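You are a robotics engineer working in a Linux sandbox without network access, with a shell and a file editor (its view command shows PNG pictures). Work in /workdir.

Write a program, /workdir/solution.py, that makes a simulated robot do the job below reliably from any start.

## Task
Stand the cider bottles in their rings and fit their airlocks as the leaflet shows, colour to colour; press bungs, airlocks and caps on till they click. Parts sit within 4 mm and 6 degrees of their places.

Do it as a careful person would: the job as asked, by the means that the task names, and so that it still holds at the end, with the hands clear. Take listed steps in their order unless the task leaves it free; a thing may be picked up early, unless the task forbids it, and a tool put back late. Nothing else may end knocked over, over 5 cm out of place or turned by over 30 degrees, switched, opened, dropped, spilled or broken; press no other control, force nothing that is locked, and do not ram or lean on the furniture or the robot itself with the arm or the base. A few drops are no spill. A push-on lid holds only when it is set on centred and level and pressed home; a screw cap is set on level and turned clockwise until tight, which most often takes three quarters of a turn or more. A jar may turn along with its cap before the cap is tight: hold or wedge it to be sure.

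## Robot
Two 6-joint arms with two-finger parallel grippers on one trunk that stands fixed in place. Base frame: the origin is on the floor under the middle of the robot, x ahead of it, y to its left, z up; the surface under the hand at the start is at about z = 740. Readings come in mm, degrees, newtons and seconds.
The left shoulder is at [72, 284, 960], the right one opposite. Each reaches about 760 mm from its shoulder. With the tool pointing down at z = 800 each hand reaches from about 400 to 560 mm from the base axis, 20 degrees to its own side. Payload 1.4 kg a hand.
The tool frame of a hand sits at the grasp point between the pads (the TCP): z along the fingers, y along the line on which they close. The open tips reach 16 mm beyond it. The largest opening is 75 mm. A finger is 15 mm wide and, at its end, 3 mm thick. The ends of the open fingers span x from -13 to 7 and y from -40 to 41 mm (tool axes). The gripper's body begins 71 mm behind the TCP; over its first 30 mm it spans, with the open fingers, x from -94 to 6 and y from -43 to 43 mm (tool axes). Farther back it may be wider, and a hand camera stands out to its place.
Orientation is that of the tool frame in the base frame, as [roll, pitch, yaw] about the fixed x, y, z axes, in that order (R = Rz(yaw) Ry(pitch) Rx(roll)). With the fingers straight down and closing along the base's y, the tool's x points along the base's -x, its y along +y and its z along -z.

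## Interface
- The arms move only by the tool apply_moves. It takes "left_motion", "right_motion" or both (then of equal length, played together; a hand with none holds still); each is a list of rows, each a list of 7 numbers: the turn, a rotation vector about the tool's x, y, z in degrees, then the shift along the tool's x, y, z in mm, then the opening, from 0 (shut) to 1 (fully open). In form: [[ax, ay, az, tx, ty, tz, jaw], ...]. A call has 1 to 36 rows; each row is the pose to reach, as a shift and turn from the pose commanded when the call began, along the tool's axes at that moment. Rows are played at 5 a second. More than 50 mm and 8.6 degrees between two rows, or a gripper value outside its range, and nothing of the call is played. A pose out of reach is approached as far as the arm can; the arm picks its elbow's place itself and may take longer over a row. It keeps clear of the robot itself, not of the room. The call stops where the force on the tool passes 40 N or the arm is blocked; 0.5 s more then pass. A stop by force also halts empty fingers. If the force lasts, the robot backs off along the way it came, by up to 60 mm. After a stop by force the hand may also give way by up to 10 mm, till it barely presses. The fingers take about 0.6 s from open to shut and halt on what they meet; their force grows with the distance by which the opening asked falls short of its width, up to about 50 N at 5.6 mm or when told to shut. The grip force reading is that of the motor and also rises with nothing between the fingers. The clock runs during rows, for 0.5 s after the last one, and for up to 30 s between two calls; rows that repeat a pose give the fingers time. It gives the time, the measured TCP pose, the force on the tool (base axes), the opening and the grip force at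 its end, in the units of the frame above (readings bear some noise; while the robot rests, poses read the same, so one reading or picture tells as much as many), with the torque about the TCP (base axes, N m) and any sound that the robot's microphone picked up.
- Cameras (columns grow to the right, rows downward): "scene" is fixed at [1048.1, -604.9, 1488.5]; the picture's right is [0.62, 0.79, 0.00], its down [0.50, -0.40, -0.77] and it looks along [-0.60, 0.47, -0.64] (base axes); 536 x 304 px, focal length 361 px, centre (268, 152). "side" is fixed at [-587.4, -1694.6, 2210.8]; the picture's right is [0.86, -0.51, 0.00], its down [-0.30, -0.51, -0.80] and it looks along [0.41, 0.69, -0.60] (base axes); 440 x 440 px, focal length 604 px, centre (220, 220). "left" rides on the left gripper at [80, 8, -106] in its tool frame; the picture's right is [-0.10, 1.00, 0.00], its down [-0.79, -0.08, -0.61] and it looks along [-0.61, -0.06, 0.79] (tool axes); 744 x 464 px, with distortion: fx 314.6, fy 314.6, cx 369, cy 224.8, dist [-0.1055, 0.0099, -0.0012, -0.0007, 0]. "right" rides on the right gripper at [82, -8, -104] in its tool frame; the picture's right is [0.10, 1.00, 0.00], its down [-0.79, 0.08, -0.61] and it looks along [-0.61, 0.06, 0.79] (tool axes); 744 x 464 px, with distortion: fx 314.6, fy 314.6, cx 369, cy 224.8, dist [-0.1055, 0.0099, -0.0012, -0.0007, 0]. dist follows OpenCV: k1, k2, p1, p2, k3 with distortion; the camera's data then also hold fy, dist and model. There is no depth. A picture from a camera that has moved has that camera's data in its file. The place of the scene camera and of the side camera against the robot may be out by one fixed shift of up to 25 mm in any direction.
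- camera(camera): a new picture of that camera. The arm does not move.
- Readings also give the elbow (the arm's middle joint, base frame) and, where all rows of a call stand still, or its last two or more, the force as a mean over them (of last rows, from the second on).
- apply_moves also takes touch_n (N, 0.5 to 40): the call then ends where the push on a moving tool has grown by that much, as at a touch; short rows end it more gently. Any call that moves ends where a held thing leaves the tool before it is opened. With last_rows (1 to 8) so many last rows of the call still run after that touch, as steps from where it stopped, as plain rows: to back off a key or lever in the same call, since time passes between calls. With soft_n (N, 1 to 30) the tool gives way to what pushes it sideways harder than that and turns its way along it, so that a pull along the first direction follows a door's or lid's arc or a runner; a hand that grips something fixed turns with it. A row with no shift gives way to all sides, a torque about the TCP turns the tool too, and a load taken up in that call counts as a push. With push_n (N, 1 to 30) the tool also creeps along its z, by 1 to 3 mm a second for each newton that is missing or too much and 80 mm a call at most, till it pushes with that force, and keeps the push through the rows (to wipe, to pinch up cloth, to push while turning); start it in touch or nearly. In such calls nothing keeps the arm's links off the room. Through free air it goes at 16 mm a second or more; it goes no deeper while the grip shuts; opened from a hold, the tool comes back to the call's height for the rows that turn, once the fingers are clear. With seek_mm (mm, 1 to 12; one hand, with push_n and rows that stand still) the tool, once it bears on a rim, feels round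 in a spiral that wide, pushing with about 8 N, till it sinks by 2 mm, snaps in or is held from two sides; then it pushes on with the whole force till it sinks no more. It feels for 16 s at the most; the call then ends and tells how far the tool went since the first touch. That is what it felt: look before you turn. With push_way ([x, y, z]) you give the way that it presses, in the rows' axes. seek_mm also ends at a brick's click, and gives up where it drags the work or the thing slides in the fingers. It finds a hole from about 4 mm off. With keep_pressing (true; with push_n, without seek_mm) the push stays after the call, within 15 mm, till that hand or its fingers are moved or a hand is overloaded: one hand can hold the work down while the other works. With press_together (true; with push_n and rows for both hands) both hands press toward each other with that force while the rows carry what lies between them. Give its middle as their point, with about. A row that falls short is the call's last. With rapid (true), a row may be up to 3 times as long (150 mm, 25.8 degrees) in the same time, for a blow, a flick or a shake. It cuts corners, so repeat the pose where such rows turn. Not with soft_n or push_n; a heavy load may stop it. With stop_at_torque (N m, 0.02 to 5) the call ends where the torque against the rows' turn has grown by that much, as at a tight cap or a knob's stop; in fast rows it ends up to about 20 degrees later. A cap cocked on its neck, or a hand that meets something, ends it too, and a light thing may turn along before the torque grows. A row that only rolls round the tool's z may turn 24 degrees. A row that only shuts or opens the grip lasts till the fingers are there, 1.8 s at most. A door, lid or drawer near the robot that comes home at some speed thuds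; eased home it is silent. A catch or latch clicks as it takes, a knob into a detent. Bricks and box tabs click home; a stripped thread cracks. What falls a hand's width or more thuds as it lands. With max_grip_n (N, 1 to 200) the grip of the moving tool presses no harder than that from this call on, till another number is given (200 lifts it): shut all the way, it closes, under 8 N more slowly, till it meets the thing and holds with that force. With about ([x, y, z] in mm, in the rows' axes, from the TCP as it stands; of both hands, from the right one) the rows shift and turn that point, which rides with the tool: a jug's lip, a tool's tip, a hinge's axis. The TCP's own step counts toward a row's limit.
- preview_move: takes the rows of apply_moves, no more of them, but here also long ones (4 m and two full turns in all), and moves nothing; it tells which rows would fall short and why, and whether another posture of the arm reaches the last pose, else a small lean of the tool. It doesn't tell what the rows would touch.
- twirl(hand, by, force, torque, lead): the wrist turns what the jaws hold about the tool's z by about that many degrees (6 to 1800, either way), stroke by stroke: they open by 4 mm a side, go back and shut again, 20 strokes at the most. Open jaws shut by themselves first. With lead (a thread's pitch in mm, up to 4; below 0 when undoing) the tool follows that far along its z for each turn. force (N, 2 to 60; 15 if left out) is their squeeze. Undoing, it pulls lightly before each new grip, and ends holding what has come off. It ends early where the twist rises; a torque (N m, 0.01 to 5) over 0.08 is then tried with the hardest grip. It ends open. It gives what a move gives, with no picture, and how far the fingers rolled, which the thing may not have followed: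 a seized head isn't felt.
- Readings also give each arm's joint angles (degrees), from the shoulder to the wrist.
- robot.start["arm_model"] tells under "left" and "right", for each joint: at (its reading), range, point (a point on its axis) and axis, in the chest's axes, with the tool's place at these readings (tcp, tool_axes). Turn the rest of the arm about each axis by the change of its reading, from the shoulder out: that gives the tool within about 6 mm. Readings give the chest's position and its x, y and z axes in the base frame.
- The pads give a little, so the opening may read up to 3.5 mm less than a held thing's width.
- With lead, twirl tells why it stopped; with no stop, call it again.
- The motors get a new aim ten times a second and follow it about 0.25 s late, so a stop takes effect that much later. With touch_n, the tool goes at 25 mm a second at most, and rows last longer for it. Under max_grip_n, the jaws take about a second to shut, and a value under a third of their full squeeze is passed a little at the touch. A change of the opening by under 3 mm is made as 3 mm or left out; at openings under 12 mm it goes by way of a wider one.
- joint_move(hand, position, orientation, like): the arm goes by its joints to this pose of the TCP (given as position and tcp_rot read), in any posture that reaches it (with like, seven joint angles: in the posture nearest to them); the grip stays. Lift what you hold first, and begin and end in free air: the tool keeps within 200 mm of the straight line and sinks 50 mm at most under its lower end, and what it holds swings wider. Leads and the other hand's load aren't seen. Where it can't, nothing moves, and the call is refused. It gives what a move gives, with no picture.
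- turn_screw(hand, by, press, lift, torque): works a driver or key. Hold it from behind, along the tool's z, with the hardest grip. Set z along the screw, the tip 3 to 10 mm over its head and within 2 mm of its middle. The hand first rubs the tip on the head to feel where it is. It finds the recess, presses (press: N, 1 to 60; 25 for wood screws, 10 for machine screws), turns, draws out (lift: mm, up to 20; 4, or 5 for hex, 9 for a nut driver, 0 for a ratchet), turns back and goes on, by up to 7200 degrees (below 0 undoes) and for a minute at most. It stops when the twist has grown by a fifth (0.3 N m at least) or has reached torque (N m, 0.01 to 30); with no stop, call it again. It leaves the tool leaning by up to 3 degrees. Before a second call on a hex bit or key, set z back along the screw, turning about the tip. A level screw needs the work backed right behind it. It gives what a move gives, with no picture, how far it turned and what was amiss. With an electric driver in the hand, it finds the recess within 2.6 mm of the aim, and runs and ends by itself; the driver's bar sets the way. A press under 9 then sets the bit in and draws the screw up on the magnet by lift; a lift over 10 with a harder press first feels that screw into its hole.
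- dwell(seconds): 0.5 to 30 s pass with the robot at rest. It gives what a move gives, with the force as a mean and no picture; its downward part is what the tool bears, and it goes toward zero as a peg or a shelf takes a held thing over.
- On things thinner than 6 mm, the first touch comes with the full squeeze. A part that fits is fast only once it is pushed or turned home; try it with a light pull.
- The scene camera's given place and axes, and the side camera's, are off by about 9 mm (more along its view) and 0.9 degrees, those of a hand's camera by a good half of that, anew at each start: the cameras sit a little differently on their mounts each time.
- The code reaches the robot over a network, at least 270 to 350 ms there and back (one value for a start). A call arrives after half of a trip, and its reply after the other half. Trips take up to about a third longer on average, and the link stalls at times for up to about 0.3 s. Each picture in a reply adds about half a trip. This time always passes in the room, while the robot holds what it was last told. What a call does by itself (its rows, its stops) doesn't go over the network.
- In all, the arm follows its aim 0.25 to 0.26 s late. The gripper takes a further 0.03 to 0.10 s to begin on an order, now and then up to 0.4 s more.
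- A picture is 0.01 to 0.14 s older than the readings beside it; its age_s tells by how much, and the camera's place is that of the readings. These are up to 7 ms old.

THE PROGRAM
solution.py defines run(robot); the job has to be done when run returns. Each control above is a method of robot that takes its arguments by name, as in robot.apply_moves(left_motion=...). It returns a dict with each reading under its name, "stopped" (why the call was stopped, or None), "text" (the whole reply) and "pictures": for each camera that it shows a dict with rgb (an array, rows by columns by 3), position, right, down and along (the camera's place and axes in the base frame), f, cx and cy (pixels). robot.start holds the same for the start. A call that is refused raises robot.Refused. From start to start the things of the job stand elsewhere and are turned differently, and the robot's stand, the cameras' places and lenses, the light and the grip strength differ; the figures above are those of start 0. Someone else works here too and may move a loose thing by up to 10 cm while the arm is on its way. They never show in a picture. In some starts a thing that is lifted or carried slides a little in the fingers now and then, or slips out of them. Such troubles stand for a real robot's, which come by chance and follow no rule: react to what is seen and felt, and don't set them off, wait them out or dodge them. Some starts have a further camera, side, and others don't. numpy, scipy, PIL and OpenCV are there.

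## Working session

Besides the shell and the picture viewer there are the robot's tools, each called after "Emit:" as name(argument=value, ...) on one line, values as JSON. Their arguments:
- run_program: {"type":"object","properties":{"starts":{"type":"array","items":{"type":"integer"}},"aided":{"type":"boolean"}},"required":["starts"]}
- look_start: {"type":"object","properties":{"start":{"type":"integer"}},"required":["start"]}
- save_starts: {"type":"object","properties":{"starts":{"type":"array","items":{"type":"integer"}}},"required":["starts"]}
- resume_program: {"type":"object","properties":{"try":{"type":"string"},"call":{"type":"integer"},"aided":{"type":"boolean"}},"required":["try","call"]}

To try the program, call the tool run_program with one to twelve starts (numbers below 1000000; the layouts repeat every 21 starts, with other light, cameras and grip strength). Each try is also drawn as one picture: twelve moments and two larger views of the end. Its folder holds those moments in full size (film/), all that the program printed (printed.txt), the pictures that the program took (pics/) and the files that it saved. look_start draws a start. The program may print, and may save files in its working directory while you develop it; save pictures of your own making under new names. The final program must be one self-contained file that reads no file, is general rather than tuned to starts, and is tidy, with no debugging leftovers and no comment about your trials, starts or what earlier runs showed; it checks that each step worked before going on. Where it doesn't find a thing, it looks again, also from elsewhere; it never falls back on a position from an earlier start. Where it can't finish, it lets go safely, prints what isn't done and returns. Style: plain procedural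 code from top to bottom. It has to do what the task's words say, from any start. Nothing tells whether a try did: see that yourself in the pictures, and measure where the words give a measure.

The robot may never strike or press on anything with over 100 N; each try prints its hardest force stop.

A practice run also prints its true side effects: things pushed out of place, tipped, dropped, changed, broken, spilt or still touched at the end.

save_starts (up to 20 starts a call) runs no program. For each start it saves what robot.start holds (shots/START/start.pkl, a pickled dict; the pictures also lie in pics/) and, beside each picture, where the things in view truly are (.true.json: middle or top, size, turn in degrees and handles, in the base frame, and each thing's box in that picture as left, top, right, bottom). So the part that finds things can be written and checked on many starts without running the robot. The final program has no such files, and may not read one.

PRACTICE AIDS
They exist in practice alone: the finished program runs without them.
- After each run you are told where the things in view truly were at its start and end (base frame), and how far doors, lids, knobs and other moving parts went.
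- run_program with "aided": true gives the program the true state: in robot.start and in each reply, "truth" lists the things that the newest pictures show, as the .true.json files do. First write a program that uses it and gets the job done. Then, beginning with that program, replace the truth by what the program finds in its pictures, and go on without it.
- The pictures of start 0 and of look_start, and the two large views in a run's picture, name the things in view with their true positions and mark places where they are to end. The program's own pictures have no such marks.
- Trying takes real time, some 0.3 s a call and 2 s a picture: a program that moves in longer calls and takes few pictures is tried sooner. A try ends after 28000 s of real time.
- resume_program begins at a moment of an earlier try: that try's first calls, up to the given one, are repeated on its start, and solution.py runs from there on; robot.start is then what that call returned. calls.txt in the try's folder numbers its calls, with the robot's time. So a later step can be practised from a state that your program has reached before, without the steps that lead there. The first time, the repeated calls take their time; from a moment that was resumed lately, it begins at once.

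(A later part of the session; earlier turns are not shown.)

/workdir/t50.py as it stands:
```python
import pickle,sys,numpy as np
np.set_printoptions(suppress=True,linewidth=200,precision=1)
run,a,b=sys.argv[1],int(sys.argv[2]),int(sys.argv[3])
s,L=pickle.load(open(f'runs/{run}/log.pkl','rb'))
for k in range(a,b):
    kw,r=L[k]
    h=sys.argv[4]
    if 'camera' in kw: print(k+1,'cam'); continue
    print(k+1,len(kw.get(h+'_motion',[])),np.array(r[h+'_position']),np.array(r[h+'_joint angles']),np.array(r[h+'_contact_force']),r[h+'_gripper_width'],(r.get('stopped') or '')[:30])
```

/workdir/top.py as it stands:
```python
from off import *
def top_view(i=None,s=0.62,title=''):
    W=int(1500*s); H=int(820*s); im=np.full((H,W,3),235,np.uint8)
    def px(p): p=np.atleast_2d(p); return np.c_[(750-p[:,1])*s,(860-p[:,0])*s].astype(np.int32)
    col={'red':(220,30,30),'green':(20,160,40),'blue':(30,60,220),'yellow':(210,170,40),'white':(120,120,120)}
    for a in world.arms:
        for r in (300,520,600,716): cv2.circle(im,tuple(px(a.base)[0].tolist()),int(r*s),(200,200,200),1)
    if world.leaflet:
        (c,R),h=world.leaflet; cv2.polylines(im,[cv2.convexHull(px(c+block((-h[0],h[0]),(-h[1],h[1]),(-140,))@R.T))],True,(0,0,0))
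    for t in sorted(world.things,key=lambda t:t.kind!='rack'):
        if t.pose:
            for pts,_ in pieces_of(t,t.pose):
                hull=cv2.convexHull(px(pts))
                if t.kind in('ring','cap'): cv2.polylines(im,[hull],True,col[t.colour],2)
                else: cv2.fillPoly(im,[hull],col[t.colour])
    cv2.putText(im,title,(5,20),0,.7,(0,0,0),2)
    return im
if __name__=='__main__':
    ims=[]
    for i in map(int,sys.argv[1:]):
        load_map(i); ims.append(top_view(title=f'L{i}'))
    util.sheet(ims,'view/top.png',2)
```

Emit:
run_program(starts=[178599,873931,668258,878511,405235,371468,566475,843130,112877], aided=true)

```text
start 178599: the program ran to its end; ended at 1279 s after 711 calls; force stops 0; side effects: none; picture: runs/042_start178599/film.png
truly, at the start (base frame, mm): red trial bottle middle [386.0, 257.0, 812.0], turned -85.0 degrees; airlock float middle [710.0, -216.0, 762.0], turned -72.0 degrees; green trial bottle middle [644.0, -39.0, 812.0], turned -142.0 degrees; airlock float middle [437.0, -245.0, 762.0], turned -77.0 degrees; blue trial bottle middle [624.0, 81.0, 812.0], turned -90.0 degrees; airlock float middle [697.0, -117.0, 762.0], turned -122.0 degrees; red bung middle [720.0, -417.0, 753.0], turned -53.0 degrees; red airlock middle [590.0, -154.0, 757.0], turned -4.0 degrees; red airlock cap middle [329.0, -166.0, 747.0], turned -23.0 degrees; green bung middle [652.0, -175.0, 753.0], turned -172.0 degrees; green airlock middle [536.0, -448.0, 757.0], turned 6.0 degrees; green airlock cap middle [492.0, -462.0, 747.0], turned -111.0 degrees; blue bung middle [418.0, -416.0, 753.0], turned -42.0 degrees; blue airlock middle [415.0, -548.0, 757.0], turned 32.0 degrees; blue airlock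 cap middle [379.0, -92.0, 747.0], turned -53.0 degrees
truly, at the end (base frame, mm): red trial bottle middle [500.0, 50.0, 832.0], turned -111.0 degrees; airlock float middle [500.0, 49.0, 959.0], turned -39.0 degrees; green trial bottle middle [500.0, -51.0, 832.0], turned -131.0 degrees; airlock float middle [501.0, -150.0, 959.0], turned -62.0 degrees; blue trial bottle middle [501.0, -150.0, 832.0], turned -105.0 degrees; red bung middle [500.0, 50.0, 906.0], turned -7.0 degrees; red airlock middle [500.0, 50.0, 944.0], turned -133.0 degrees; red airlock cap middle [500.0, 50.0, 983.0], turned 7.0 degrees; green bung middle [500.0, -51.0, 906.0], turned -157.0 degrees; green airlock middle [500.0, -51.0, 944.0], turned -100.0 degrees; green airlock cap middle [500.0, -51.0, 983.0], turned -60.0 degrees; blue bung middle [501.0, -150.0, 906.0], turned -5.0 degrees; blue airlock middle [501.0, -150.0, 944.0], turned -145.0 degrees; blue airlock cap middle [501.0, -150.0, 983.0], turned -68.0 degrees
white float: it is not in its cup
All three bottles are fitted.
calls 711 pics 153 t 1279 cpu 87

start 873931: the program ran to its end; ended at 1290 s after 695 calls; force stops 0; side effects: none; picture: runs/042_start873931/film.png
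truly, at the start (base frame, mm): red trial bottle middle [442.0, 427.0, 812.0], turned 153.0 degrees; airlock float middle [692.0, -71.0, 762.0], turned 22.0 degrees; green trial bottle middle [447.0, 700.0, 812.0], turned -86.0 degrees; airlock float middle [597.0, -316.0, 762.0], turned -48.0 degrees; blue trial bottle middle [588.0, 497.0, 812.0], turned 20.0 degrees; airlock float middle [394.0, -209.0, 762.0], turned 3.0 degrees; red bung middle [550.0, -241.0, 753.0], turned 40.0 degrees; red airlock middle [374.0, 156.0, 757.0], turned -14.0 degrees; red airlock cap middle [355.0, 200.0, 747.0], turned -41.0 degrees; green bung middle [495.0, -140.0, 753.0], turned 67.0 degrees; green airlock middle [645.0, 349.0, 757.0], turned -103.0 degrees; green airlock cap middle [649.0, 93.0, 747.0], turned -45.0 degrees; blue bung middle [321.0, -114.0, 753.0], turned 159.0 degrees; blue airlock middle [660.0, 163.0, 757.0], turned -173.0 degrees; blue airlock cap middle [617.0, 250.0, 747.0], turned 74.0 degrees
truly, at the end (base frame, mm): red trial bottle middle [501.0, 299.0, 832.0], turned 134.0 degrees; airlock float middle [500.0, 299.0, 959.0], turned 98.0 degrees; green trial bottle middle [501.0, 199.0, 832.0], turned -145.0 degrees; airlock float middle [499.0, 199.0, 959.0], turned 6.0 degrees; blue trial bottle middle [501.0, 99.0, 832.0], turned -25.0 degrees; airlock float middle [501.0, 96.0, 959.0], turned 18.0 degrees; red bung middle [501.0, 299.0, 906.0], turned 112.0 degrees; red airlock middle [501.0, 299.0, 944.0], turned 145.0 degrees; red airlock cap middle [501.0, 299.0, 983.0], turned -22.0 degrees; green bung middle [501.0, 199.0, 906.0], turned 81.0 degrees; green airlock middle [501.0, 199.0, 944.0], turned -175.0 degrees; green airlock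 cap middle [501.0, 199.0, 983.0], turned -28.0 degrees; blue bung middle [501.0, 99.0, 906.0], turned 172.0 degrees; blue airlock middle [501.0, 99.0, 944.0], turned 144.0 degrees; blue airlock cap middle [501.0, 99.0, 983.0], turned 54.0 degrees
green airlock: it is not where it was
All three bottles are fitted.
calls 695 pics 156 t 1290 cpu 106

start 668258: the program ran to its end; ended at 1151 s after 642 calls; force stops 0; side effects: none; picture: runs/042_start668258/film.png
truly, at the start (base frame, mm): red trial bottle middle [336.0, 601.0, 812.0], turned -147.0 degrees; airlock float middle [589.0, 341.0, 762.0], turned -104.0 degrees; green trial bottle middle [341.0, 416.0, 812.0], turned 172.0 degrees; airlock float middle [657.0, 234.0, 762.0], turned 175.0 degrees; blue trial bottle middle [533.0, 605.0, 812.0], turned 163.0 degrees; airlock float middle [611.0, 180.0, 762.0], turned 178.0 degrees; red bung middle [371.0, -103.0, 753.0], turned -57.0 degrees; red airlock middle [652.0, -193.0, 757.0], turned -106.0 degrees; red airlock cap middle [553.0, -139.0, 747.0], turned -11.0 degrees; green bung middle [704.0, 79.0, 753.0], turned 66.0 degrees; green airlock middle [390.0, 129.0, 757.0], turned 32.0 degrees; green airlock cap middle [275.0, 57.0, 747.0], turned 32.0 degrees; blue bung middle [471.0, -232.0, 753.0], turned 153.0 degrees; blue airlock middle [470.0, -45.0, 757.0], turned 46.0 degrees; blue airlock cap middle [676.0, 171.0, 747.0], turned 6.0 degrees
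truly, at the end (base frame, mm): red trial bottle middle [499.0, 398.0, 832.0], turned 178.0 degrees; airlock float middle [502.0, 297.0, 959.0], turned -97.0 degrees; green trial bottle middle [500.0, 300.0, 832.0], turned 151.0 degrees; airlock float middle [499.0, 398.0, 959.0], turned -169.0 degrees; blue trial bottle middle [498.0, 200.0, 832.0], turned 118.0 degrees; airlock float middle [498.0, 199.0, 959.0], turned 96.0 degrees; red bung middle [499.0, 398.0, 906.0], turned 8.0 degrees; red airlock middle [499.0, 398.0, 944.0], turned 163.0 degrees; red airlock cap middle [499.0, 398.0, 983.0], turned 43.0 degrees; green bung middle [500.0, 300.0, 906.0], turned 88.0 degrees; green airlock middle [500.0, 300.0, 944.0], turned 160.0 degrees; green airlock cap middle [500.0, 300.0, 983.0], turned 92.0 degrees; blue bung middle [498.0, 200.0, 906.0], turned 152.0 degrees; blue airlock middle [498.0, 200.0, 944.0], turned 111.0 degrees; blue airlock cap middle [498.0, 200.0, 983.0], turned -25.0 degrees
white float: no place to look from
All three bottles are fitted.
calls 642 pics 140 t 1150 cpu 90

start 878511: the program ran to its end; ended at 3112 s after 1150 calls; force stops 0; side effects: none; picture: runs/042_start878511/film.png
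truly, at the start (base frame, mm): red trial bottle middle [401.0, 384.0, 812.0], turned 25.0 degrees; airlock float middle [664.0, -67.0, 762.0], turned -143.0 degrees; green trial bottle middle [539.0, 309.0, 812.0], turned 108.0 degrees; airlock float middle [518.0, -112.0, 762.0], turned -142.0 degrees; blue trial bottle middle [390.0, 160.0, 812.0], turned -61.0 degrees; airlock float middle [276.0, -287.0, 762.0], turned -173.0 degrees; red bung middle [569.0, -361.0, 753.0], turned 17.0 degrees; red airlock middle [515.0, -422.0, 757.0], turned -15.0 degrees; red airlock cap middle [748.0, -91.0, 747.0], turned -9.0 degrees; green bung middle [464.0, -206.0, 753.0], turned 49.0 degrees; green airlock middle [587.0, 106.0, 757.0], turned -54.0 degrees; green airlock cap middle [589.0, -9.0, 747.0], turned 171.0 degrees; blue bung middle [630.0, -332.0, 753.0], turned 129.0 degrees; blue airlock middle [428.0, -434.0, 757.0], turned -48.0 degrees; blue airlock cap middle [378.0, -227.0, 747.0], turned -43.0 degrees; airlock rack middle [610.0, -200.0, 755.0], turned -90.0 degrees
truly, at the end (base frame, mm): red trial bottle middle [501.0, 200.0, 832.0], turned -2.0 degrees; airlock float middle [504.0, 201.0, 959.0], turned -91.0 degrees; green trial bottle middle [500.0, 99.0, 832.0], turned 82.0 degrees; airlock float middle [499.0, 100.0, 959.0], turned -145.0 degrees; blue trial bottle middle [398.0, 46.0, 812.0], turned -127.0 degrees; airlock float middle [398.0, 47.0, 939.0], turned 179.0 degrees; red bung middle [501.0, 200.0, 906.0], turned 96.0 degrees; red airlock middle [501.0, 200.0, 944.0], turned 134.0 degrees; red airlock cap middle [706.0, -64.0, 747.0], turned -11.0 degrees; green bung middle [500.0, 99.0, 906.0], turned 79.0 degrees; green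 airlock middle [500.0, 99.0, 944.0], turned 172.0 degrees; green airlock cap middle [300.0, 32.0, 747.0], turned -163.0 degrees; blue bung middle [398.0, 46.0, 886.0], turned 119.0 degrees; blue airlock middle [398.0, 46.0, 924.0], turned 168.0 degrees; blue airlock cap middle [378.0, -227.0, 747.0], turned -43.0 degrees
white float: it is not in its cup
white float: not found
white float: not found
white float: not found
white float: not found
white float: not found
DEV CAP
calls 1150 pics 354 t 3112 cpu 511

start 405235: the program ran to its end; ended at 1248 s after 677 calls; force stops 0; side effects: none; picture: runs/042_start405235/film.png
truly, at the start (base frame, mm): red trial bottle middle [348.0, 501.0, 812.0], turned 9.0 degrees; airlock float middle [498.0, -273.0, 762.0], turned -152.0 degrees; green trial bottle middle [624.0, 633.0, 812.0], turned -71.0 degrees; airlock float middle [566.0, -27.0, 762.0], turned -78.0 degrees; blue trial bottle middle [404.0, 318.0, 812.0], turned 80.0 degrees; airlock float middle [677.0, 190.0, 762.0], turned -31.0 degrees; red bung middle [536.0, -145.0, 753.0], turned 51.0 degrees; red airlock middle [344.0, 147.0, 757.0], turned -27.0 degrees; red airlock cap middle [602.0, 209.0, 747.0], turned 49.0 degrees; green bung middle [658.0, -212.0, 753.0], turned -32.0 degrees; green airlock middle [721.0, -47.0, 757.0], turned 86.0 degrees; green airlock cap middle [513.0, 52.0, 747.0], turned 76.0 degrees; blue bung middle [388.0, -103.0, 753.0], turned 89.0 degrees; blue airlock middle [424.0, -222.0, 757.0], turned -141.0 degrees; blue airlock cap middle [383.0, 95.0, 747.0], turned 146.0 degrees
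truly, at the end (base frame, mm): red trial bottle middle [500.0, 400.0, 832.0], turned -14.0 degrees; airlock float middle [497.0, 200.0, 959.0], turned -82.0 degrees; green trial bottle middle [499.0, 299.0, 832.0], turned -52.0 degrees; airlock float middle [498.0, 299.0, 959.0], turned -46.0 degrees; blue trial bottle middle [499.0, 199.0, 832.0], turned 64.0 degrees; airlock float middle [501.0, 399.0, 959.0], turned -6.0 degrees; red bung middle [500.0, 400.0, 906.0], turned 104.0 degrees; red airlock middle [500.0, 400.0, 944.0], turned -141.0 degrees; red airlock cap middle [500.0, 400.0, 983.0], turned 72.0 degrees; green bung middle [499.0, 299.0, 906.0], turned 53.0 degrees; green airlock middle [499.0, 299.0, 944.0], turned 155.0 degrees; green airlock cap middle [499.0, 299.0, 983.0], turned 105.0 degrees; blue bung middle [499.0, 199.0, 906.0], turned 128.0 degrees; blue airlock middle [499.0, 199.0, 944.0], turned 174.0 degrees; blue airlock cap middle [499.0, 199.0, 983.0], turned 166.0 degrees
red cap: it has moved
All three bottles are fitted.
calls 677 pics 150 t 1248 cpu 98

start 371468: the program ran to its end; ended at 1219 s after 635 calls; force stops 0; side effects: none; picture: runs/042_start371468/film.png
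truly, at the start (base frame, mm): red trial bottle middle [477.0, 330.0, 812.0], turned 156.0 degrees; airlock float middle [706.0, -69.0, 762.0], turned 98.0 degrees; green trial bottle middle [364.0, 179.0, 812.0], turned 60.0 degrees; airlock float middle [637.0, 36.0, 762.0], turned -93.0 degrees; blue trial bottle middle [616.0, 133.0, 812.0], turned -61.0 degrees; airlock float middle [279.0, -333.0, 762.0], turned 175.0 degrees; red bung middle [635.0, -102.0, 753.0], turned 169.0 degrees; red airlock middle [568.0, -406.0, 757.0], turned 13.0 degrees; red airlock cap middle [309.0, -57.0, 747.0], turned -40.0 degrees; green bung middle [681.0, -489.0, 753.0], turned -74.0 degrees; green airlock middle [447.0, -449.0, 757.0], turned 19.0 degrees; green airlock cap middle [367.0, -346.0, 747.0], turned -127.0 degrees; blue bung middle [490.0, -554.0, 753.0], turned 2.0 degrees; blue airlock middle [374.0, -353.0, 771.0], turned 130.0 degrees; blue airlock cap middle [350.0, 70.0, 747.0], turned 81.0 degrees; airlock rack middle [613.0, -329.0, 755.0], turned -86.0 degrees
truly, at the end (base frame, mm): red trial bottle middle [501.0, 100.0, 832.0], turned 127.0 degrees; airlock float middle [499.0, 99.0, 959.0], turned 130.0 degrees; green trial bottle middle [500.0, -2.0, 832.0], turned 37.0 degrees; airlock float middle [502.0, -1.0, 959.0], turned -53.0 degrees; blue trial bottle middle [502.0, -101.0, 832.0], turned -87.0 degrees; airlock float middle [503.0, -102.0, 959.0], turned -177.0 degrees; red bung middle [501.0, 100.0, 906.0], turned 171.0 degrees; red airlock middle [501.0, 100.0, 944.0], turned 135.0 degrees; red airlock cap middle [501.0, 100.0, 983.0], turned -10.0 degrees; green bung middle [500.0, -2.0, 906.0], turned -33.0 degrees; green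 airlock middle [500.0, -2.0, 944.0], turned -114.0 degrees; green airlock cap middle [500.0, -2.0, 983.0], turned -83.0 degrees; blue bung middle [502.0, -101.0, 906.0], turned 55.0 degrees; blue airlock middle [502.0, -101.0, 944.0], turned -153.0 degrees; blue airlock cap middle [502.0, -101.0, 983.0], turned 53.0 degrees
All three bottles are fitted.
calls 635 pics 139 t 1219 cpu 75

start 566475: the program ran to its end; ended at 1247 s after 635 calls; force stops 0; side effects: none; picture: runs/042_start566475/film.png
truly, at the start (base frame, mm): red trial bottle middle [316.0, 210.0, 812.0], turned -42.0 degrees; airlock float middle [316.0, -224.0, 762.0], turned 169.0 degrees; green trial bottle middle [641.0, -34.0, 812.0], turned 47.0 degrees; airlock float middle [488.0, -501.0, 762.0], turned 174.0 degrees; blue trial bottle middle [628.0, 107.0, 812.0], turned 46.0 degrees; airlock float middle [739.0, -301.0, 762.0], turned -62.0 degrees; red bung middle [262.0, -297.0, 753.0], turned -41.0 degrees; red airlock middle [524.0, -539.0, 757.0], turned 75.0 degrees; red airlock cap middle [336.0, -394.0, 747.0], turned -163.0 degrees; green bung middle [321.0, -492.0, 753.0], turned -78.0 degrees; green airlock middle [522.0, -249.0, 757.0], turned -110.0 degrees; green airlock cap middle [495.0, -595.0, 747.0], turned 54.0 degrees; blue bung middle [532.0, -426.0, 753.0], turned -126.0 degrees; blue airlock middle [599.0, -146.0, 757.0], turned -10.0 degrees; blue airlock cap middle [463.0, -331.0, 747.0], turned 29.0 degrees; airlock rack middle [610.0, -350.0, 755.0], turned -90.0 degrees
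truly, at the end (base frame, mm): red trial bottle middle [499.0, 50.0, 832.0], turned -77.0 degrees; airlock float middle [499.0, -149.0, 959.0], turned 151.0 degrees; green trial bottle middle [499.0, -49.0, 832.0], turned 52.0 degrees; airlock float middle [501.0, -46.0, 959.0], turned -127.0 degrees; blue trial bottle middle [500.0, -151.0, 832.0], turned 19.0 degrees; airlock float middle [499.0, 50.0, 959.0], turned 47.0 degrees; red bung middle [499.0, 50.0, 906.0], turned -2.0 degrees; red airlock middle [499.0, 50.0, 944.0], turned 37.0 degrees; red airlock cap middle [499.0, 50.0, 983.0], turned -85.0 degrees; green bung middle [499.0, -49.0, 906.0], turned -9.0 degrees; green airlock middle [499.0, -49.0, 944.0], turned 89.0 degrees; green airlock cap middle [499.0, -49.0, 983.0], turned 118.0 degrees; blue bung middle [500.0, -151.0, 906.0], turned -94.0 degrees; blue airlock middle [500.0, -151.0, 944.0], turned -171.0 degrees; blue airlock cap middle [500.0, -151.0, 983.0], turned 51.0 degrees
green airlock: it has moved
All three bottles are fitted.
calls 635 pics 144 t 1247 cpu 82

start 843130: the program ran to its end; ended at 1224 s after 635 calls; force stops 0; side effects: none; picture: runs/042_start843130/film.png
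truly, at the start (base frame, mm): red trial bottle middle [383.0, 270.0, 812.0], turned 114.0 degrees; airlock float middle [385.0, 109.0, 762.0], turned 156.0 degrees; green trial bottle middle [633.0, 67.0, 812.0], turned -15.0 degrees; airlock float middle [437.0, -283.0, 762.0], turned 41.0 degrees; blue trial bottle middle [666.0, 365.0, 812.0], turned 40.0 degrees; airlock float middle [503.0, -267.0, 762.0], turned 58.0 degrees; red bung middle [576.0, -28.0, 753.0], turned -114.0 degrees; red airlock middle [452.0, -200.0, 757.0], turned -46.0 degrees; red airlock cap middle [372.0, -11.0, 747.0], turned -5.0 degrees; green bung middle [728.0, -132.0, 753.0], turned -27.0 degrees; green airlock middle [400.0, -365.0, 757.0], turned 130.0 degrees; green airlock cap middle [285.0, -328.0, 747.0], turned 9.0 degrees; blue bung middle [694.0, -278.0, 753.0], turned -174.0 degrees; blue airlock middle [339.0, -335.0, 757.0], turned -46.0 degrees; blue airlock cap middle [672.0, -54.0, 747.0], turned 130.0 degrees
truly, at the end (base frame, mm): red trial bottle middle [501.0, 199.0, 832.0], turned 105.0 degrees; airlock float middle [499.0, 0.0, 959.0], turned 131.0 degrees; green trial bottle middle [501.0, 100.0, 832.0], turned -17.0 degrees; airlock float middle [503.0, 101.0, 959.0], turned 77.0 degrees; blue trial bottle middle [501.0, 0.0, 832.0], turned -1.0 degrees; airlock float middle [502.0, 200.0, 959.0], turned 96.0 degrees; red bung middle [501.0, 199.0, 906.0], turned -118.0 degrees; red airlock middle [501.0, 199.0, 944.0], turned 135.0 degrees; red airlock cap middle [501.0, 199.0, 983.0], turned 27.0 degrees; green bung middle [501.0, 100.0, 906.0], turned -1.0 degrees; green airlock middle [501.0, 100.0, 944.0], turned -135.0 degrees; green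 airlock cap middle [501.0, 100.0, 983.0], turned 54.0 degrees; blue bung middle [501.0, 0.0, 906.0], turned -139.0 degrees; blue airlock middle [501.0, 0.0, 944.0], turned 125.0 degrees; blue airlock cap middle [501.0, 0.0, 983.0], turned 140.0 degrees
red airlock: it has moved
All three bottles are fitted.
calls 635 pics 140 t 1224 cpu 82

start 112877: the program ran to its end; ended at 1339 s after 695 calls; force stops 0; side effects: none; picture: runs/042_start112877/film.png
truly, at the start (base frame, mm): red trial bottle middle [652.0, 566.0, 812.0], turned 3.0 degrees; airlock float middle [710.0, 194.0, 762.0], turned 17.0 degrees; green trial bottle middle [315.0, 297.0, 812.0], turned -94.0 degrees; airlock float middle [415.0, 122.0, 762.0], turned -8.0 degrees; blue trial bottle middle [375.0, 572.0, 812.0], turned -60.0 degrees; airlock float middle [585.0, 269.0, 762.0], turned -3.0 degrees; red bung middle [609.0, -137.0, 753.0], turned -59.0 degrees; red airlock middle [635.0, 155.0, 757.0], turned -158.0 degrees; red airlock cap middle [327.0, 11.0, 747.0], turned 59.0 degrees; green bung middle [443.0, -168.0, 753.0], turned -64.0 degrees; green airlock middle [638.0, -220.0, 757.0], turned -63.0 degrees; green airlock cap middle [320.0, 140.0, 747.0], turned -121.0 degrees; blue bung middle [489.0, -104.0, 753.0], turned 65.0 degrees; blue airlock middle [409.0, 203.0, 757.0], turned -126.0 degrees; blue airlock cap middle [645.0, 331.0, 747.0], turned 136.0 degrees; airlock rack middle [610.0, 0.0, 755.0], turned -90.0 degrees
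truly, at the end (base frame, mm): red trial bottle middle [501.0, 399.0, 832.0], turned -8.0 degrees; airlock float middle [501.0, 400.0, 959.0], turned 39.0 degrees; green trial bottle middle [499.0, 301.0, 832.0], turned -113.0 degrees; airlock float middle [500.0, 199.0, 959.0], turned -17.0 degrees; blue trial bottle middle [501.0, 200.0, 832.0], turned -114.0 degrees; airlock float middle [496.0, 301.0, 959.0], turned -2.0 degrees; red bung middle [501.0, 399.0, 906.0], turned -10.0 degrees; red airlock middle [501.0, 399.0, 944.0], turned -155.0 degrees; red airlock cap middle [501.0, 399.0, 983.0], turned 119.0 degrees; green bung middle [499.0, 301.0, 906.0], turned -18.0 degrees; green airlock middle [499.0, 301.0, 944.0], turned -171.0 degrees; green airlock cap middle [499.0, 301.0, 983.0], turned -89.0 degrees; blue bung middle [501.0, 200.0, 906.0], turned 79.0 degrees; blue airlock middle [501.0, 200.0, 944.0], turned -176.0 degrees; blue airlock cap middle [501.0, 200.0, 983.0], turned 134.0 degrees
blue cap: it has moved
All three bottles are fitted.
calls 695 pics 165 t 1339 cpu 110
```

```bash
cd /workdir && export OMP_NUM_THREADS=1 && f=runs/042_start878511/trace.txt; grep -n "bot-b\|rin-b" $f | cut -c1-215 | awk 'NR<=14'; echo ...; grep -n "PRINT\|insert\| pick " $f | cut -c1-70 | sed -n '1,48p' | awk '{printf "%s %s %s %s | ", $1,$4,$5,$6}'
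```

```text
4: 37   76.0    locate rin-b 0.87 
7: 37   76.0    locate bot-b 0.9  est[389.8 159.3 813.3] t0 err[-0.2 -0.7  1.3] t0
55:109  255.1 pick bot-b  ('r', [54.0, 564.0, 876.0, -0.0, 36.0, 0.0], np.float64(34.0))
56:113  270.5    look bot-b[0.91 n81 s1.6] est[388.  161.  813.5] t0 err[-2.   1.   1.5] t0
57:115  273.4    look bot-b[0.89 n62 s0.8] est[387.7 160.7 813.6] t0 err[-2.3  0.7  1.6] t0
60:119  281.5 insert right rin-b 
61:120  281.5    look bot-b[0.88 n60 s1.4] est[386.8 160.2 843.9] t1 err[-2.2  0.2  0.9] t1
62:123  288.1    look bot-b[0.88 n61 s1.0] est[472.6 -17.7 869.3] t0 err[-1.4  0.3  2.3] t0 | rin-b UNSEEN[none]
63:125  290.7    look bot-b[0.88 n59 s0.5] est[498.8   0.5 869.5] t0 err[-2.2  0.5  2.5] t0 | rin-b UNSEEN[none]
66:132  299.8    look bot-b[0.89 n51 s0.9] est[499.5   0.7 834.2] t1 err[-2.5  0.7  1.2] t0 | rin-b UNSEEN[none]
69:136  305.6    look bot-b[0.90 n63 s2.8] est[499.5   1.  834.1] t0 err[-1.5  0.   2.1] t0
90:172  373.9 insert right bot-b 
92:176  380.8    look bun-b[0.96 n77 s1.4] est[474.2 -16.  936.8] t0 err[-0.8  2.  -0.2] t0 | bot-b[0.97 n57 s1.4] est[499.1   1.4 834.2] t0 err[-1.9  0.4  2.2] t0
93:178  383.7    look bun-b[0.96 n76 s1.6] est[499.3   1.6 934. ] t0 err[-0.7  2.6 -1. ] t0 | bot-b[0.96 n43 s1.7] est[498.9   1.3 834.2] t0 err[-2.1  0.3  2.2] t0
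...
20: pick cap-g ('r', | 30: pick air-g ('l', | 40: pick bot-g ('l', | 45: insert left rin-g | 55:109 bot-b ('r', [54.0, | 60:119 right rin-b  | 70:136 bot-r ('l', [14.0, | 75:146 left rin-r  | 85:163 bun-b ('r', [-3.0, | 90:172 right bot-b  | 104:202 bun-r ('r', [-7.0, | 114:218 bun-r ('l', [-29.0, | 119:229 left bot-r  | 139:273 bun-g ('r', [13.0, | 144:282 right bot-g  | 159:311 air-g ('l', [-12.0, | 164:321 left bot-g  | 180:354 air-r ('r', [-15.0, | 190:371 air-r ('l', [-31.0, | 195:381 left bot-r  | 211:413 air-b ('r', [-20.0, | 216:423 right bot-b  | 232:449 flo-w ('r', [21.0, | 242:468 flo-w ('l', [-28.0, | 247:477 left bot-r  | 258:491 flo-w ('l', [-42.0, | 263:502 left bot-g  | 273:516 flo-w ('l', [-70.0, | 278:525 left bot-b  | 288:541 white float: it | 298:642 white float: not | 308:737 white float: not | 318:832 white float: not | 339:1003 white float: not | 349:1078 white float: not | 
```

```bash
cd /workdir && export OMP_NUM_THREADS=1 && grep -n "not in its cup" -B16 -A32 runs/042_start178599/trace.txt | grep -v "settle\|open cap" | cut -c1-200; echo; grep -n "no place to look" -B5 -A4 runs/042_start668258/trace.txt | cut -c1-170
```

```text
246-477  857.2    look flo-w[0.98 n88 s1.0] est[ 472.7   33.9 1014.2] t2 err[-3.3  2.9  1.2] t2 | bot-r[0.99 n90 s1.4] est[496.7  50.7 833.3] t0 err[-3.3  1.7  1.3] t0
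247-479  859.4    look flo-w[0.99 n89 s0.7] est[ 493.9   49.6 1008.4] t2 err[-2.1  1.6 -0.6] t2 | bot-r[0.82 n74 s3.3] est[509.6  58.6 833.3] t0 err[ 4.6  4.6 -1.7] t6
248-481  861.6    look flo-w[0.97 n87 s0.6] est[ 504.    54.  1001.9] t4 err[-1.   0.  -1.1] t3 | bot-r[0.66 n62 s2.6] est[516.2  58.1 833.3] t0 err[ 8.2  3.1 -2.7] t9
249-483  863.8    look flo-w[0.98 n88 s0.6] est[ 511.1   53.  1001.8] t4 err[-0.9 -1.  -2.2] t3 | bot-r[0.54 n50 s2.7] est[519.9  55.6 833.3] t0 err[ 9.9  0.6 -2.7] t10
251-490  872.5    dip False [3.4 2.3 1. ]
252-492  873.9    look flo-w[0.97 n87 s1.0] est[ 522.9   59.5 1029.4] t1 err[-2.1  0.5 -1.6] t3 | bot-r UNSEEN[0.83 n29 s4.9] est[519.9  55.6 833.3] t0 err[19.9  5.6  1.3] t0
254-496  879.6    dip True [-0.1  0.7 -7. ]
255-497  881.6    sink True
256-498  883.3    HEARD/STOP thud None
257-498  883.3    set_jaws w41.0 f0.0
258-501  887.1    look bot-r[0.91 n105 s4.3] est[496.1  49.8 833.3] t0 err[-3.9 -0.2  1.3] t0
259-501  887.1    shows_float False [[217.0, 120.0, 101.0], [221.0, 123.0, 102.0]]
260-504  892.1    look bot-r[0.97 n123 s1.0] est[496.8  49.3 833.3] t0 err[-3.2 -0.7  1.3] t0
261-504  892.1    shows_float False [[206.0, 110.0, 90.0], [211.0, 114.0, 94.0]]
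262:504  892.1 PRINT white float: it is not in its cup
263-504  892.1 recover 
264-504  892.1 search flo-w 
265-512  918.5    locate flo-w None  true[[710.0, -216.0, 762.0], [437.0, -245.0, 762.0], [606.0, 104.0, 762.0]]
266-516  934.2    locate flo-w 1.0  est[603.9 105.6 762.2] t0 err[-2.1  1.6  0.2] t0
267-516  934.2 pick flo-w  ('r', [7.0, 646.0, 779.0, 0.0, 42.0, 0.0], np.float64(22.0))
268-519  951.4    look flo-w[0.99 n80 s1.8] est[ 707.6 -219.3  761.3] t0 err[-2.4 -3.3 -0.7] t0
269-521  954.0    look flo-w[0.89 n80 s1.0] est[ 707.6 -219.1  761.3] t0 err[-2.4 -3.1 -0.7] t0
271-526  962.3    set_jaws w21.3 f10.2
272-527  964.5 insert right bot-r 
273-528  964.5    look flo-w[0.72 n65 s2.2] est[ 709.5 -217.   796.7] t4 err[-2.5 -2.  -1.3] t0
274-532  974.0    look flo-w[0.87 n78 s3.8] est[ 473.1   33.  1020.6] t2 err[-1.9  3.   0.6] t4 | bot-r[0.99 n89 s0.7] est[496.4  50.6 833.2] t0 err[-3.6  0.6  1.2] t0
275-534  976.3    look flo-w[0.93 n84 s1.8] est[ 495.9   51.1 1022. ] t1 err[-2.1  3.1 -0. ] t2 | bot-r[0.99 n72 s1.0] est[496.2  50.5 833.2] t0 err[-3.8  0.5  1.2] t0
277-536  979.7    dip True [-1.  -0.6 -9. ]
278-537  981.6    sink True
279-538  983.2    set_jaws w41.0 f0.1
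280-541  986.5    look bot-r[0.98 n120 s0.5] est[496.3  50.7 833.3] t0 err[-3.7  0.7  1.3] t0
281-541  986.5    shows_float True [[217.0, 227.0, 232.0], [211.0, 124.0, 102.0]]
282-541  986.5 pick flo-w  ('l', [-20.0, 572.0, 779.0, -10.0, 48.0, 0.0], np.float64(22.0))
283-545 1000.7    look flo-w[1.00 n84 s3.4] est[602.4 105.  761.3] t0 err[-3.6  1.  -0.7] t0
284-547 1003.4    locate flo-w None  true[[499.0, 50.0, 959.0], [437.0, -245.0, 762.0], [606.0, 104.0, 762.0]]
285-547 1003.4    look flo-w[0.68 n61 s1.5] est[602.3 105.1 761.3] t0 err[-3.7  1.1 -0.7] t0
287-549 1009.3    set_jaws w21.3 f11.3
288-550 1011.5 insert left bot-g 
289-551 1011.5    look flo-w[0.94 n85 s2.8] est[604.6 103.4 796.4] t1 err[-2.4  0.4  1.4] t0
290-555 1021.0    look flo-w[0.91 n82 s3.2] est[ 479.4  -27.3 1024.2] t3 err[-3.6 -1.3  1.2] t1 | bot-g[0.84 n72 s1.2] est[495.7 -51.  833.6] t0 err[-4.3 -0.   1.6] t0
291-557 1023.3    look flo-w[0.92 n83 s1.9] est[ 494.5  -50.5 1023.1] t1 err[-3.5 -1.5  1.1] t2 | bot-g[0.79 n55 s1.3] est[495.6 -51.  833.6] t0 err[-4.4  0.   1.6] t0
293-559 1026.7    dip True [ 0.3  0.7 -6.9]
294-560 1028.7    sink True

246-482  879.9    sink True
247-483  881.5    set_jaws w41.3 f0.0
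248-486  884.7    look bot-r[0.92 n101 s0.9] est[500.  400.2 833.4] t0 err[1.  2.2 1.4] t0
249-486  884.7    shows_float True [[241.0, 254.0, 254.0], [205.0, 107.0, 90.0]]
250-486  884.7 inspect flo-w 
251:486  884.7 PRINT white float: no place to look from
252-486  884.7 recover 
253-486  884.7 pick flo-w  ('l', [-26.0, 286.0, 781.0, -10.0, 28.0, 0.0], np.float64(22.0))
254-489  892.3    look flo-w[1.00 n73 s1.1] est[321.4 174.2 762. ] t0 err[ 0.4 -0.8 -0. ] t0
255-491  894.9    look flo-w[0.93 n82 s1.1] est[321.4 174.1 761.9] t0 err[ 0.4 -0.9 -0.1] t0
```

```bash
cd /workdir && export OMP_NUM_THREADS=1 && sed -n '273,300p' runs/042_start878511/trace.txt | cut -c1-215; python t50.py 042_start878511 524 541 left; echo; sed -n '240,246p' runs/042_start178599/trace.txt | cut -c1-130;  python t50.py 042_start178599 472 492 left;  cat ps.py | head -20
```

```text
516 1012.7 pick flo-w  ('l', [-70.0, 620.0, 781.0, -0.0, 40.0, 0.0], np.float64(22.0))
519 1022.1    look flo-w[0.97 n84 s1.6] est[ 273.9 -289.2  762.6] t0 err[-2.1 -2.2  0.6] t0
521 1024.8    look flo-w[0.90 n81 s1.3] est[ 274.  -288.5  762.7] t0 err[-2.  -1.5  0.7] t0
523 1028.1    settle miss[ 0.5 -0.3  0.1] trim[-0.1  0.1 -0.2 -0.1  0.  -0. ]
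524 1031.0    set_jaws w20.8 f13.5
525 1033.3 insert left bot-b 
526 1033.3    look flo-w[0.86 n77 s3.1] est[ 274.7 -290.1  797.1] t0 err[-2.3 -2.1  1.1] t0
529 1040.8    look flo-w[0.80 n72 s1.9] est[ 482.2   27.5 1025. ] t1 err[-0.8  1.5  1. ] t1 | bot-b[1.00 n81 s0.8] est[500.2   1.6 833.6] t0 err[-0.8  0.6  1.6] t0
531 1043.2    look flo-w[0.90 n81 s0.7] est[ 501.2    2.7 1023.5] t1 err[-0.8  0.7  2.5] t1 | bot-b[0.96 n55 s1.9] est[499.8   2.1 833.6] t0 err[-1.2  1.1  1.6] t0
532 1045.5    settle miss[-0.6  0.4  0.9] trim[0. 0. 0. 0. 0. 0.]
533 1046.7    dip True [ 0.1  0.4 -4.7]
534 1049.0    sink True
535 1055.2    set_jaws w23.8 f0.0
538 1059.5    look bot-b UNSEEN[0.28 n25 s3.3] est[499.8   2.1 833.6] t0 err[ 40.8 -27.9 -26.4] t1
541 1065.1    look bot-b UNSEEN[0.09 n8 s2.9] est[499.8   2.1 833.6] t0 err[101.8 -43.9  21.6] t0
541 1065.1 PRINT white float: it is not in its cup
541 1065.1 recover 
541 1065.1 search flo-w 
548 1083.2    locate flo-w None  true[[504.0, 201.0, 959.0], [499.0, 100.0, 959.0], [398.0, 47.0, 939.0]]
552 1097.9    locate flo-w None  true[[504.0, 201.0, 959.0], [499.0, 100.0, 959.0], [402.0, 40.0, 940.0]]
559 1124.7    locate flo-w None  true[[504.0, 201.0, 959.0], [499.0, 100.0, 959.0], [398.0, 47.0, 939.0]]
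569 1159.2    locate flo-w None  true[[504.0, 201.0, 959.0], [499.0, 100.0, 959.0], [398.0, 47.0, 939.0]]
581 1206.9    locate flo-w None  true[[504.0, 201.0, 959.0], [499.0, 100.0, 959.0], [398.0, 47.0, 939.0]]
599 1267.2    locate flo-w None  true[[504.0, 201.0, 959.0], [499.0, 100.0, 959.0], [398.0, 47.0, 939.0]]
642 1387.0    locate flo-w None  true[[504.0, 201.0, 959.0], [499.0, 100.0, 959.0], [398.0, 47.0, 939.0]]
642 1387.0 PRINT white float: not found
642 1387.0 recover 
642 1387.0 search flo-w 
525 7 [ 287.4 -277.4  812.4] [68.  65.3  0.  47.8 29.3 87.1 -3.6] [-1.5 -0.4 -0.8] 20.8 
526 cam
527 17 [ 425.7  -42.8 1030. ] [ 40.1  29.4   0.   61.   53.8  76.1 -17.6] [-3.2  1.7 -3.3] 20.8 
528 7 [ 486.8   35.5 1032.7] [ 28.   31.3   0.   57.2  57.2  72.5 -23.3] [-2.7  2.2 -2.8] 20.8 
529 cam
530 5 [ 506.2   10.5 1031.6] [ 29.5  41.    0.   41.6  62.5  73.1 -22.2] [-3.9  1.9 -2.5] 20.8 
531 cam
532 4 [ 505.7    9.  1021.1] [ 29.7  40.1   0.   45.6  59.7  73.2 -22.1] [ 2.6 -1.   0.9] 20.8 
533 2 [ 506.4    8.8 1011.5] [ 29.7  39.3   0.   49.2  56.9  73.2 -22.1] [ 2.1 -0.8  1. ] 20.8 
534 7 [505.6   9.1 994.9] [ 29.7  38.    0.   55.1  52.6  73.2 -22.1] [ 2.2 -1.4  1. ] 20.8 
535 3 [505.1   8.8 995.6] [ 29.7  37.7   0.   55.7  52.1  73.1 -22. ] [-1.   2.2 -1.6] 23.8 
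536 4 [ 496.9   17.7 1018.9] [ 29.3  37.5   0.   49.9  59.4  73.1 -22.6] [-5.   2.7 -7.2] 24.0 
537 7 [ 464.1   38.  1023.5] [32.4 26.1  0.  66.1 53.7 87.4 -3.8] [-3.5  2.1 -7.4] 24.0 
538 cam
539 9 [ 422.9   36.7 1032.9] [ 40.8  20.    0.   72.8  55.9 109.4  24.7] [-0.4  2.  -0.9] 75.0 
540 6 [ 465.    5. 1035.] [ 41.9  40.5   0.   40.1  72.4 116.8  37.6] [-3.2  3.8 -3.7] 75.0 
541 cam

467  837.3    locate flo-w None  true[[710.0, -216.0, 762.0], [437.0, -245.0, 762.0], [697.0, -117.0, 762.0]]
467  837.3    look flo-w[0.84 n76 s3.0] est[ 694.5 -122.3  760.7] t0 err[-2.5 -5.3 -1.3] t0
470  842.1    settle miss[ 0.1  0.3 -1.2] trim[ 0.1 -1.2 -0.1 -0.3  0.   0.5]
471  844.9    set_jaws w21.3 f9.4
472  847.3 insert right bot-r 
473  847.3    look flo-w[0.87 n78 s1.4] est[ 692.  -117.1  795.8] t1 err[-3.  -1.1 -0.2] t0
477  857.2    look flo-w[0.98 n88 s1.0] est[ 472.7   33.9 1014.2] t2 err[-3.3  2.9  1.2] t2 | bot-r[0.99 n90 s1.4] est[496.7  50.7
473 cam
474 0 [ 273.4  432.5 1093.9] [-30.3 -11.4   0.   88.7  78.7  93.7   5.2] [-0.2 -0.7  0.3] 54.3 
475 0 [ 273.3  432.5 1093.9] [-30.3 -11.4   0.   88.7  78.7  93.7   5.2] [-1.3 -0.8 -0.2] 54.3 
476 0 [ 273.3  432.5 1093.9] [-30.3 -11.4   0.   88.7  78.7  93.7   5.2] [ 0.5  0.1 -0.5] 54.3 
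477 cam
478 0 [ 273.4  432.5 1093.9] [-30.3 -11.4   0.   88.7  78.7  93.7   5.2] [-0.1 -0.8  0. ] 54.3 
479 cam
480 0 [ 273.4  432.5 1093.9] [-30.3 -11.4   0.   88.7  78.7  93.7   5.2] [ 0.9 -1.6  0.2] 54.3 
481 cam
482 0 [ 273.4  432.5 1093.9] [-30.3 -11.4   0.   88.7  78.7  93.7   5.2] [-0.5 -0.6  0.4] 54.3 
483 cam
484 0 [ 273.4  432.5 1093.9] [-30.3 -11.4   0.   88.7  78.7  93.7   5.2] [ 0.   0.3 -0.7] 54.3 
485 0 [ 273.4  432.5 1093.9] [-30.3 -11.4   0.   88.7  78.7  93.7   5.2] [-0.2 -1.   0.4] 54.3 
486 0 [ 273.4  432.5 1093.9] [-30.3 -11.4   0.   88.7  78.7  93.7   5.2] [0.5 0.3 0.8] 54.3 
487 0 [ 273.4  432.5 1093.9] [-30.3 -11.4   0.   88.7  78.7  93.7   5.2] [-0.3  0.3  0.1] 54.3 
488 0 [ 273.4  432.5 1093.9] [-30.3 -11.4   0.   88.7  78.7  93.7   5.2] [ 0.   0.4 -0.6] 54.3 
489 0 [ 273.4  432.5 1093.9] [-30.3 -11.4   0.   88.7  78.7  93.7   5.2] [-0.2  0.5  0.4] 54.3 
490 0 [ 273.4  432.5 1093.9] [-30.3 -11.4   0.   88.7  78.7  93.7   5.2] [-0.7  0.4 -0.4] 54.3 
491 0 [ 273.4  432.5 1093.9] [-30.3 -11.4   0.   88.7  78.7  93.7   5.2] [-0.7 -0.2  0. ] 54.3 
492 cam
"""ps.py RUN from to [step] [scale]: sheet of a run's own pictures (turned upright)"""
import sys,glob,cv2,util,numpy as np
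run,a,b=sys.argv[1],int(sys.argv[2]),int(sys.argv[3]); step=int(sys.argv[4]) if len(sys.argv)>4 else 1; s=float(sys.argv[5]) if len(sys.argv)>5 else .3
F=[f for f in sorted(glob.glob(f'runs/{run}/pics/*.png'),key=lambda f:int(f.split('/')[-1].split('_')[0])) if a<=int(f.split('/')[-1].split('_')[0])<=b][::step]
ims=[cv2.resize(cv2.imread(f)[::-1,::-1,::-1],None,fx=s,fy=s,interpolation=cv2.INTER_AREA) for f in F]
util.sheet(ims,'view/a.png',int(1800/(744*s)),[f.split('/')[-1][:5] for f in F]); print(len(F))
```

```bash
cd /workdir && export OMP_NUM_THREADS=1 && python t50.py 042_start178599 472 498 right; python ps.py 042_start178599 477 492 1 0.45; cat replay.py | head -40; cat t44.py | head -20
```

```text
473 cam
474 12 [ 645.2 -129.6 1043.2] [ 10.4  46.3   0.   40.2  41.8  62.2 -23. ] [-2.6  0.  -1.4] 21.3 
475 10 [ 487.5  -80.9 1094.5] [27.1  6.9  0.  88.  27.5 90.2  0.7] [2.  0.2 0.8] 21.3 
476 8 [ 469.2   37.5 1046.8] [39.6 17.2  0.  86.6 18.4 90.5  1.6] [-2.6 -2.2 -0.8] 21.3 
477 cam
478 4 [ 490.2   54.1 1042.8] [39.5 23.5  0.  78.8 20.  90.4  1.5] [-3.7 -2.9 -1.5] 21.3 
479 cam
480 4 [ 500.6   59.6 1038.1] [39.2 27.1  0.  73.9 22.4 90.3  1.4] [-1.8 -1.7 -2.5] 21.3 
481 cam
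482 4 [ 507.8   59.  1038.8] [38.6 28.5  0.  71.5 23.5 89.8  1.4] [-4.5 -2.3 -4.3] 21.3 
483 cam
484 4 [ 515.    61.4 1038.3] [38.1 28.4  0.  73.8 18.8 89.   1.2] [1.4 0.8 1.9] 21.3 
485 1 [ 513.    60.1 1039.9] [38.2 28.1  0.  73.6 19.7 89.2  0.9] [ 3.7  2.8 -0.3] 21.3 
486 1 [ 513.5   57.5 1040.9] [38.1 27.7  0.  74.  19.5 89.5  0.9] [ 3.3  2.4 -0.5] 21.3 
487 1 [ 514.4   60.5 1046.7] [38.3 27.5  0.  73.9 18.5 89.8  1. ] [1.9 1.9 0.6] 21.3 
488 1 [ 519.9   64.3 1059.5] [38.2 27.3  0.  73.3 16.5 89.5  0.6] [ 0.  -1.1 -0.5] 21.3 
489 1 [ 517.9   63.8 1057.3] [38.3 27.2  0.  73.5 17.  89.5  0.7] [-3.  -2.  -3.2] 21.3 
490 2 [ 518.3   63.4 1047.5] [38.2 27.3  0.  75.5 15.1 89.5  0.7] [ 0.6 -0.3  0.6] 21.3 
491 3 [ 517.4   63.4 1065.9] [38.3 27.1  0.  71.8 18.7 89.5  0.7] [-4.1 -2.  -2.7] 21.3 
492 cam
493 5 [ 519.4   65.2 1055.9] [38.4 27.3  0.  74.  15.9 89.8  0.6] [1.5 2.1 1.1] 21.3 
494 1 [ 518.9   63.3 1053.3] [38.3 27.5  0.  73.8 16.7 89.8  0.6] [-0.1  0.4  0.7] 21.3 
495 1 [ 517.5   63.3 1048.9] [38.4 27.6  0.  74.2 16.9 89.8  0.6] [ 0.4  0.2 -0.5] 21.3 
496 2 [ 517.3   63.6 1038.8] [38.4 27.6  0.  76.3 14.8 89.8  0.6] [ 0.5 -0.3  1.3] 21.3 
497 6 [ 517.3   63.4 1025.9] [38.4 27.5  0.  79.8 11.1 89.9  0.6] [1.6 2.5 1.6] 21.3 
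498 3 [ 516.    62.9 1024.3] [38.5 27.5  0.  79.8 11.5 89.9  0.6] [ 0.5  0.6 -0.4] 41.0 
2
"""python replay.py RUN n1 n2 ... : replays a run's own program on its log; pickles the world just before calls n (1-based) are answered"""
import sys,glob,pickle,cv2,os,copy
d=glob.glob(f'/workdir/runs/{sys.argv[1]}*')[0]; stops=sorted(map(int,sys.argv[2:]))
start,LOG=pickle.load(open(d+'/log.pkl','rb'))
src=open(d+'/solution.py').read()
G={'__name__':'__main__'}; exec(compile(src,'sol','exec'),G); Record=G['Record']; G['_print']=lambda *a:None
class Done(BaseException): pass
class Rb:
    class Refused(Exception): pass
    n=0
    def call(s,**kw):
        s.n+=1
        if s.n in stops:
            w=G['world']; pickle.dump({k:v for k,v in vars(w).items() if k not in('robot','reply')},open(f'/tmp/w_{sys.argv[1]}_{s.n}.pkl','wb'))
            if s.n==stops[-1]: raise Done
        if s.n>len(LOG): print('past end'); raise Done
        k,r=LOG[s.n-1]
        if set(k)!=set(kw): print('diverged',s.n); raise Done
        return dict(r,pictures={h:dict(p,rgb=cv2.imdecode(p['rgb'],cv2.IMREAD_UNCHANGED)) for h,p in r['pictures'].items()})
    camera=apply_moves=call
rb=Rb(); rb.start=start; os.chdir('/tmp')
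try: G['run'](rb)
except Done: pass
from off import *
import top
def W(run,n):
    vars(world).update(pickle.load(open(f'/tmp/w_{run}_{n}.pkl','rb')))
if __name__=='__main__':
    ims=[]
    for a in sys.argv[1:]:
        run,n=a.split(':'); W(run,n); ims.append(top.top_view(title=a))
    util.sheet(ims,'view/top.png',2)
```

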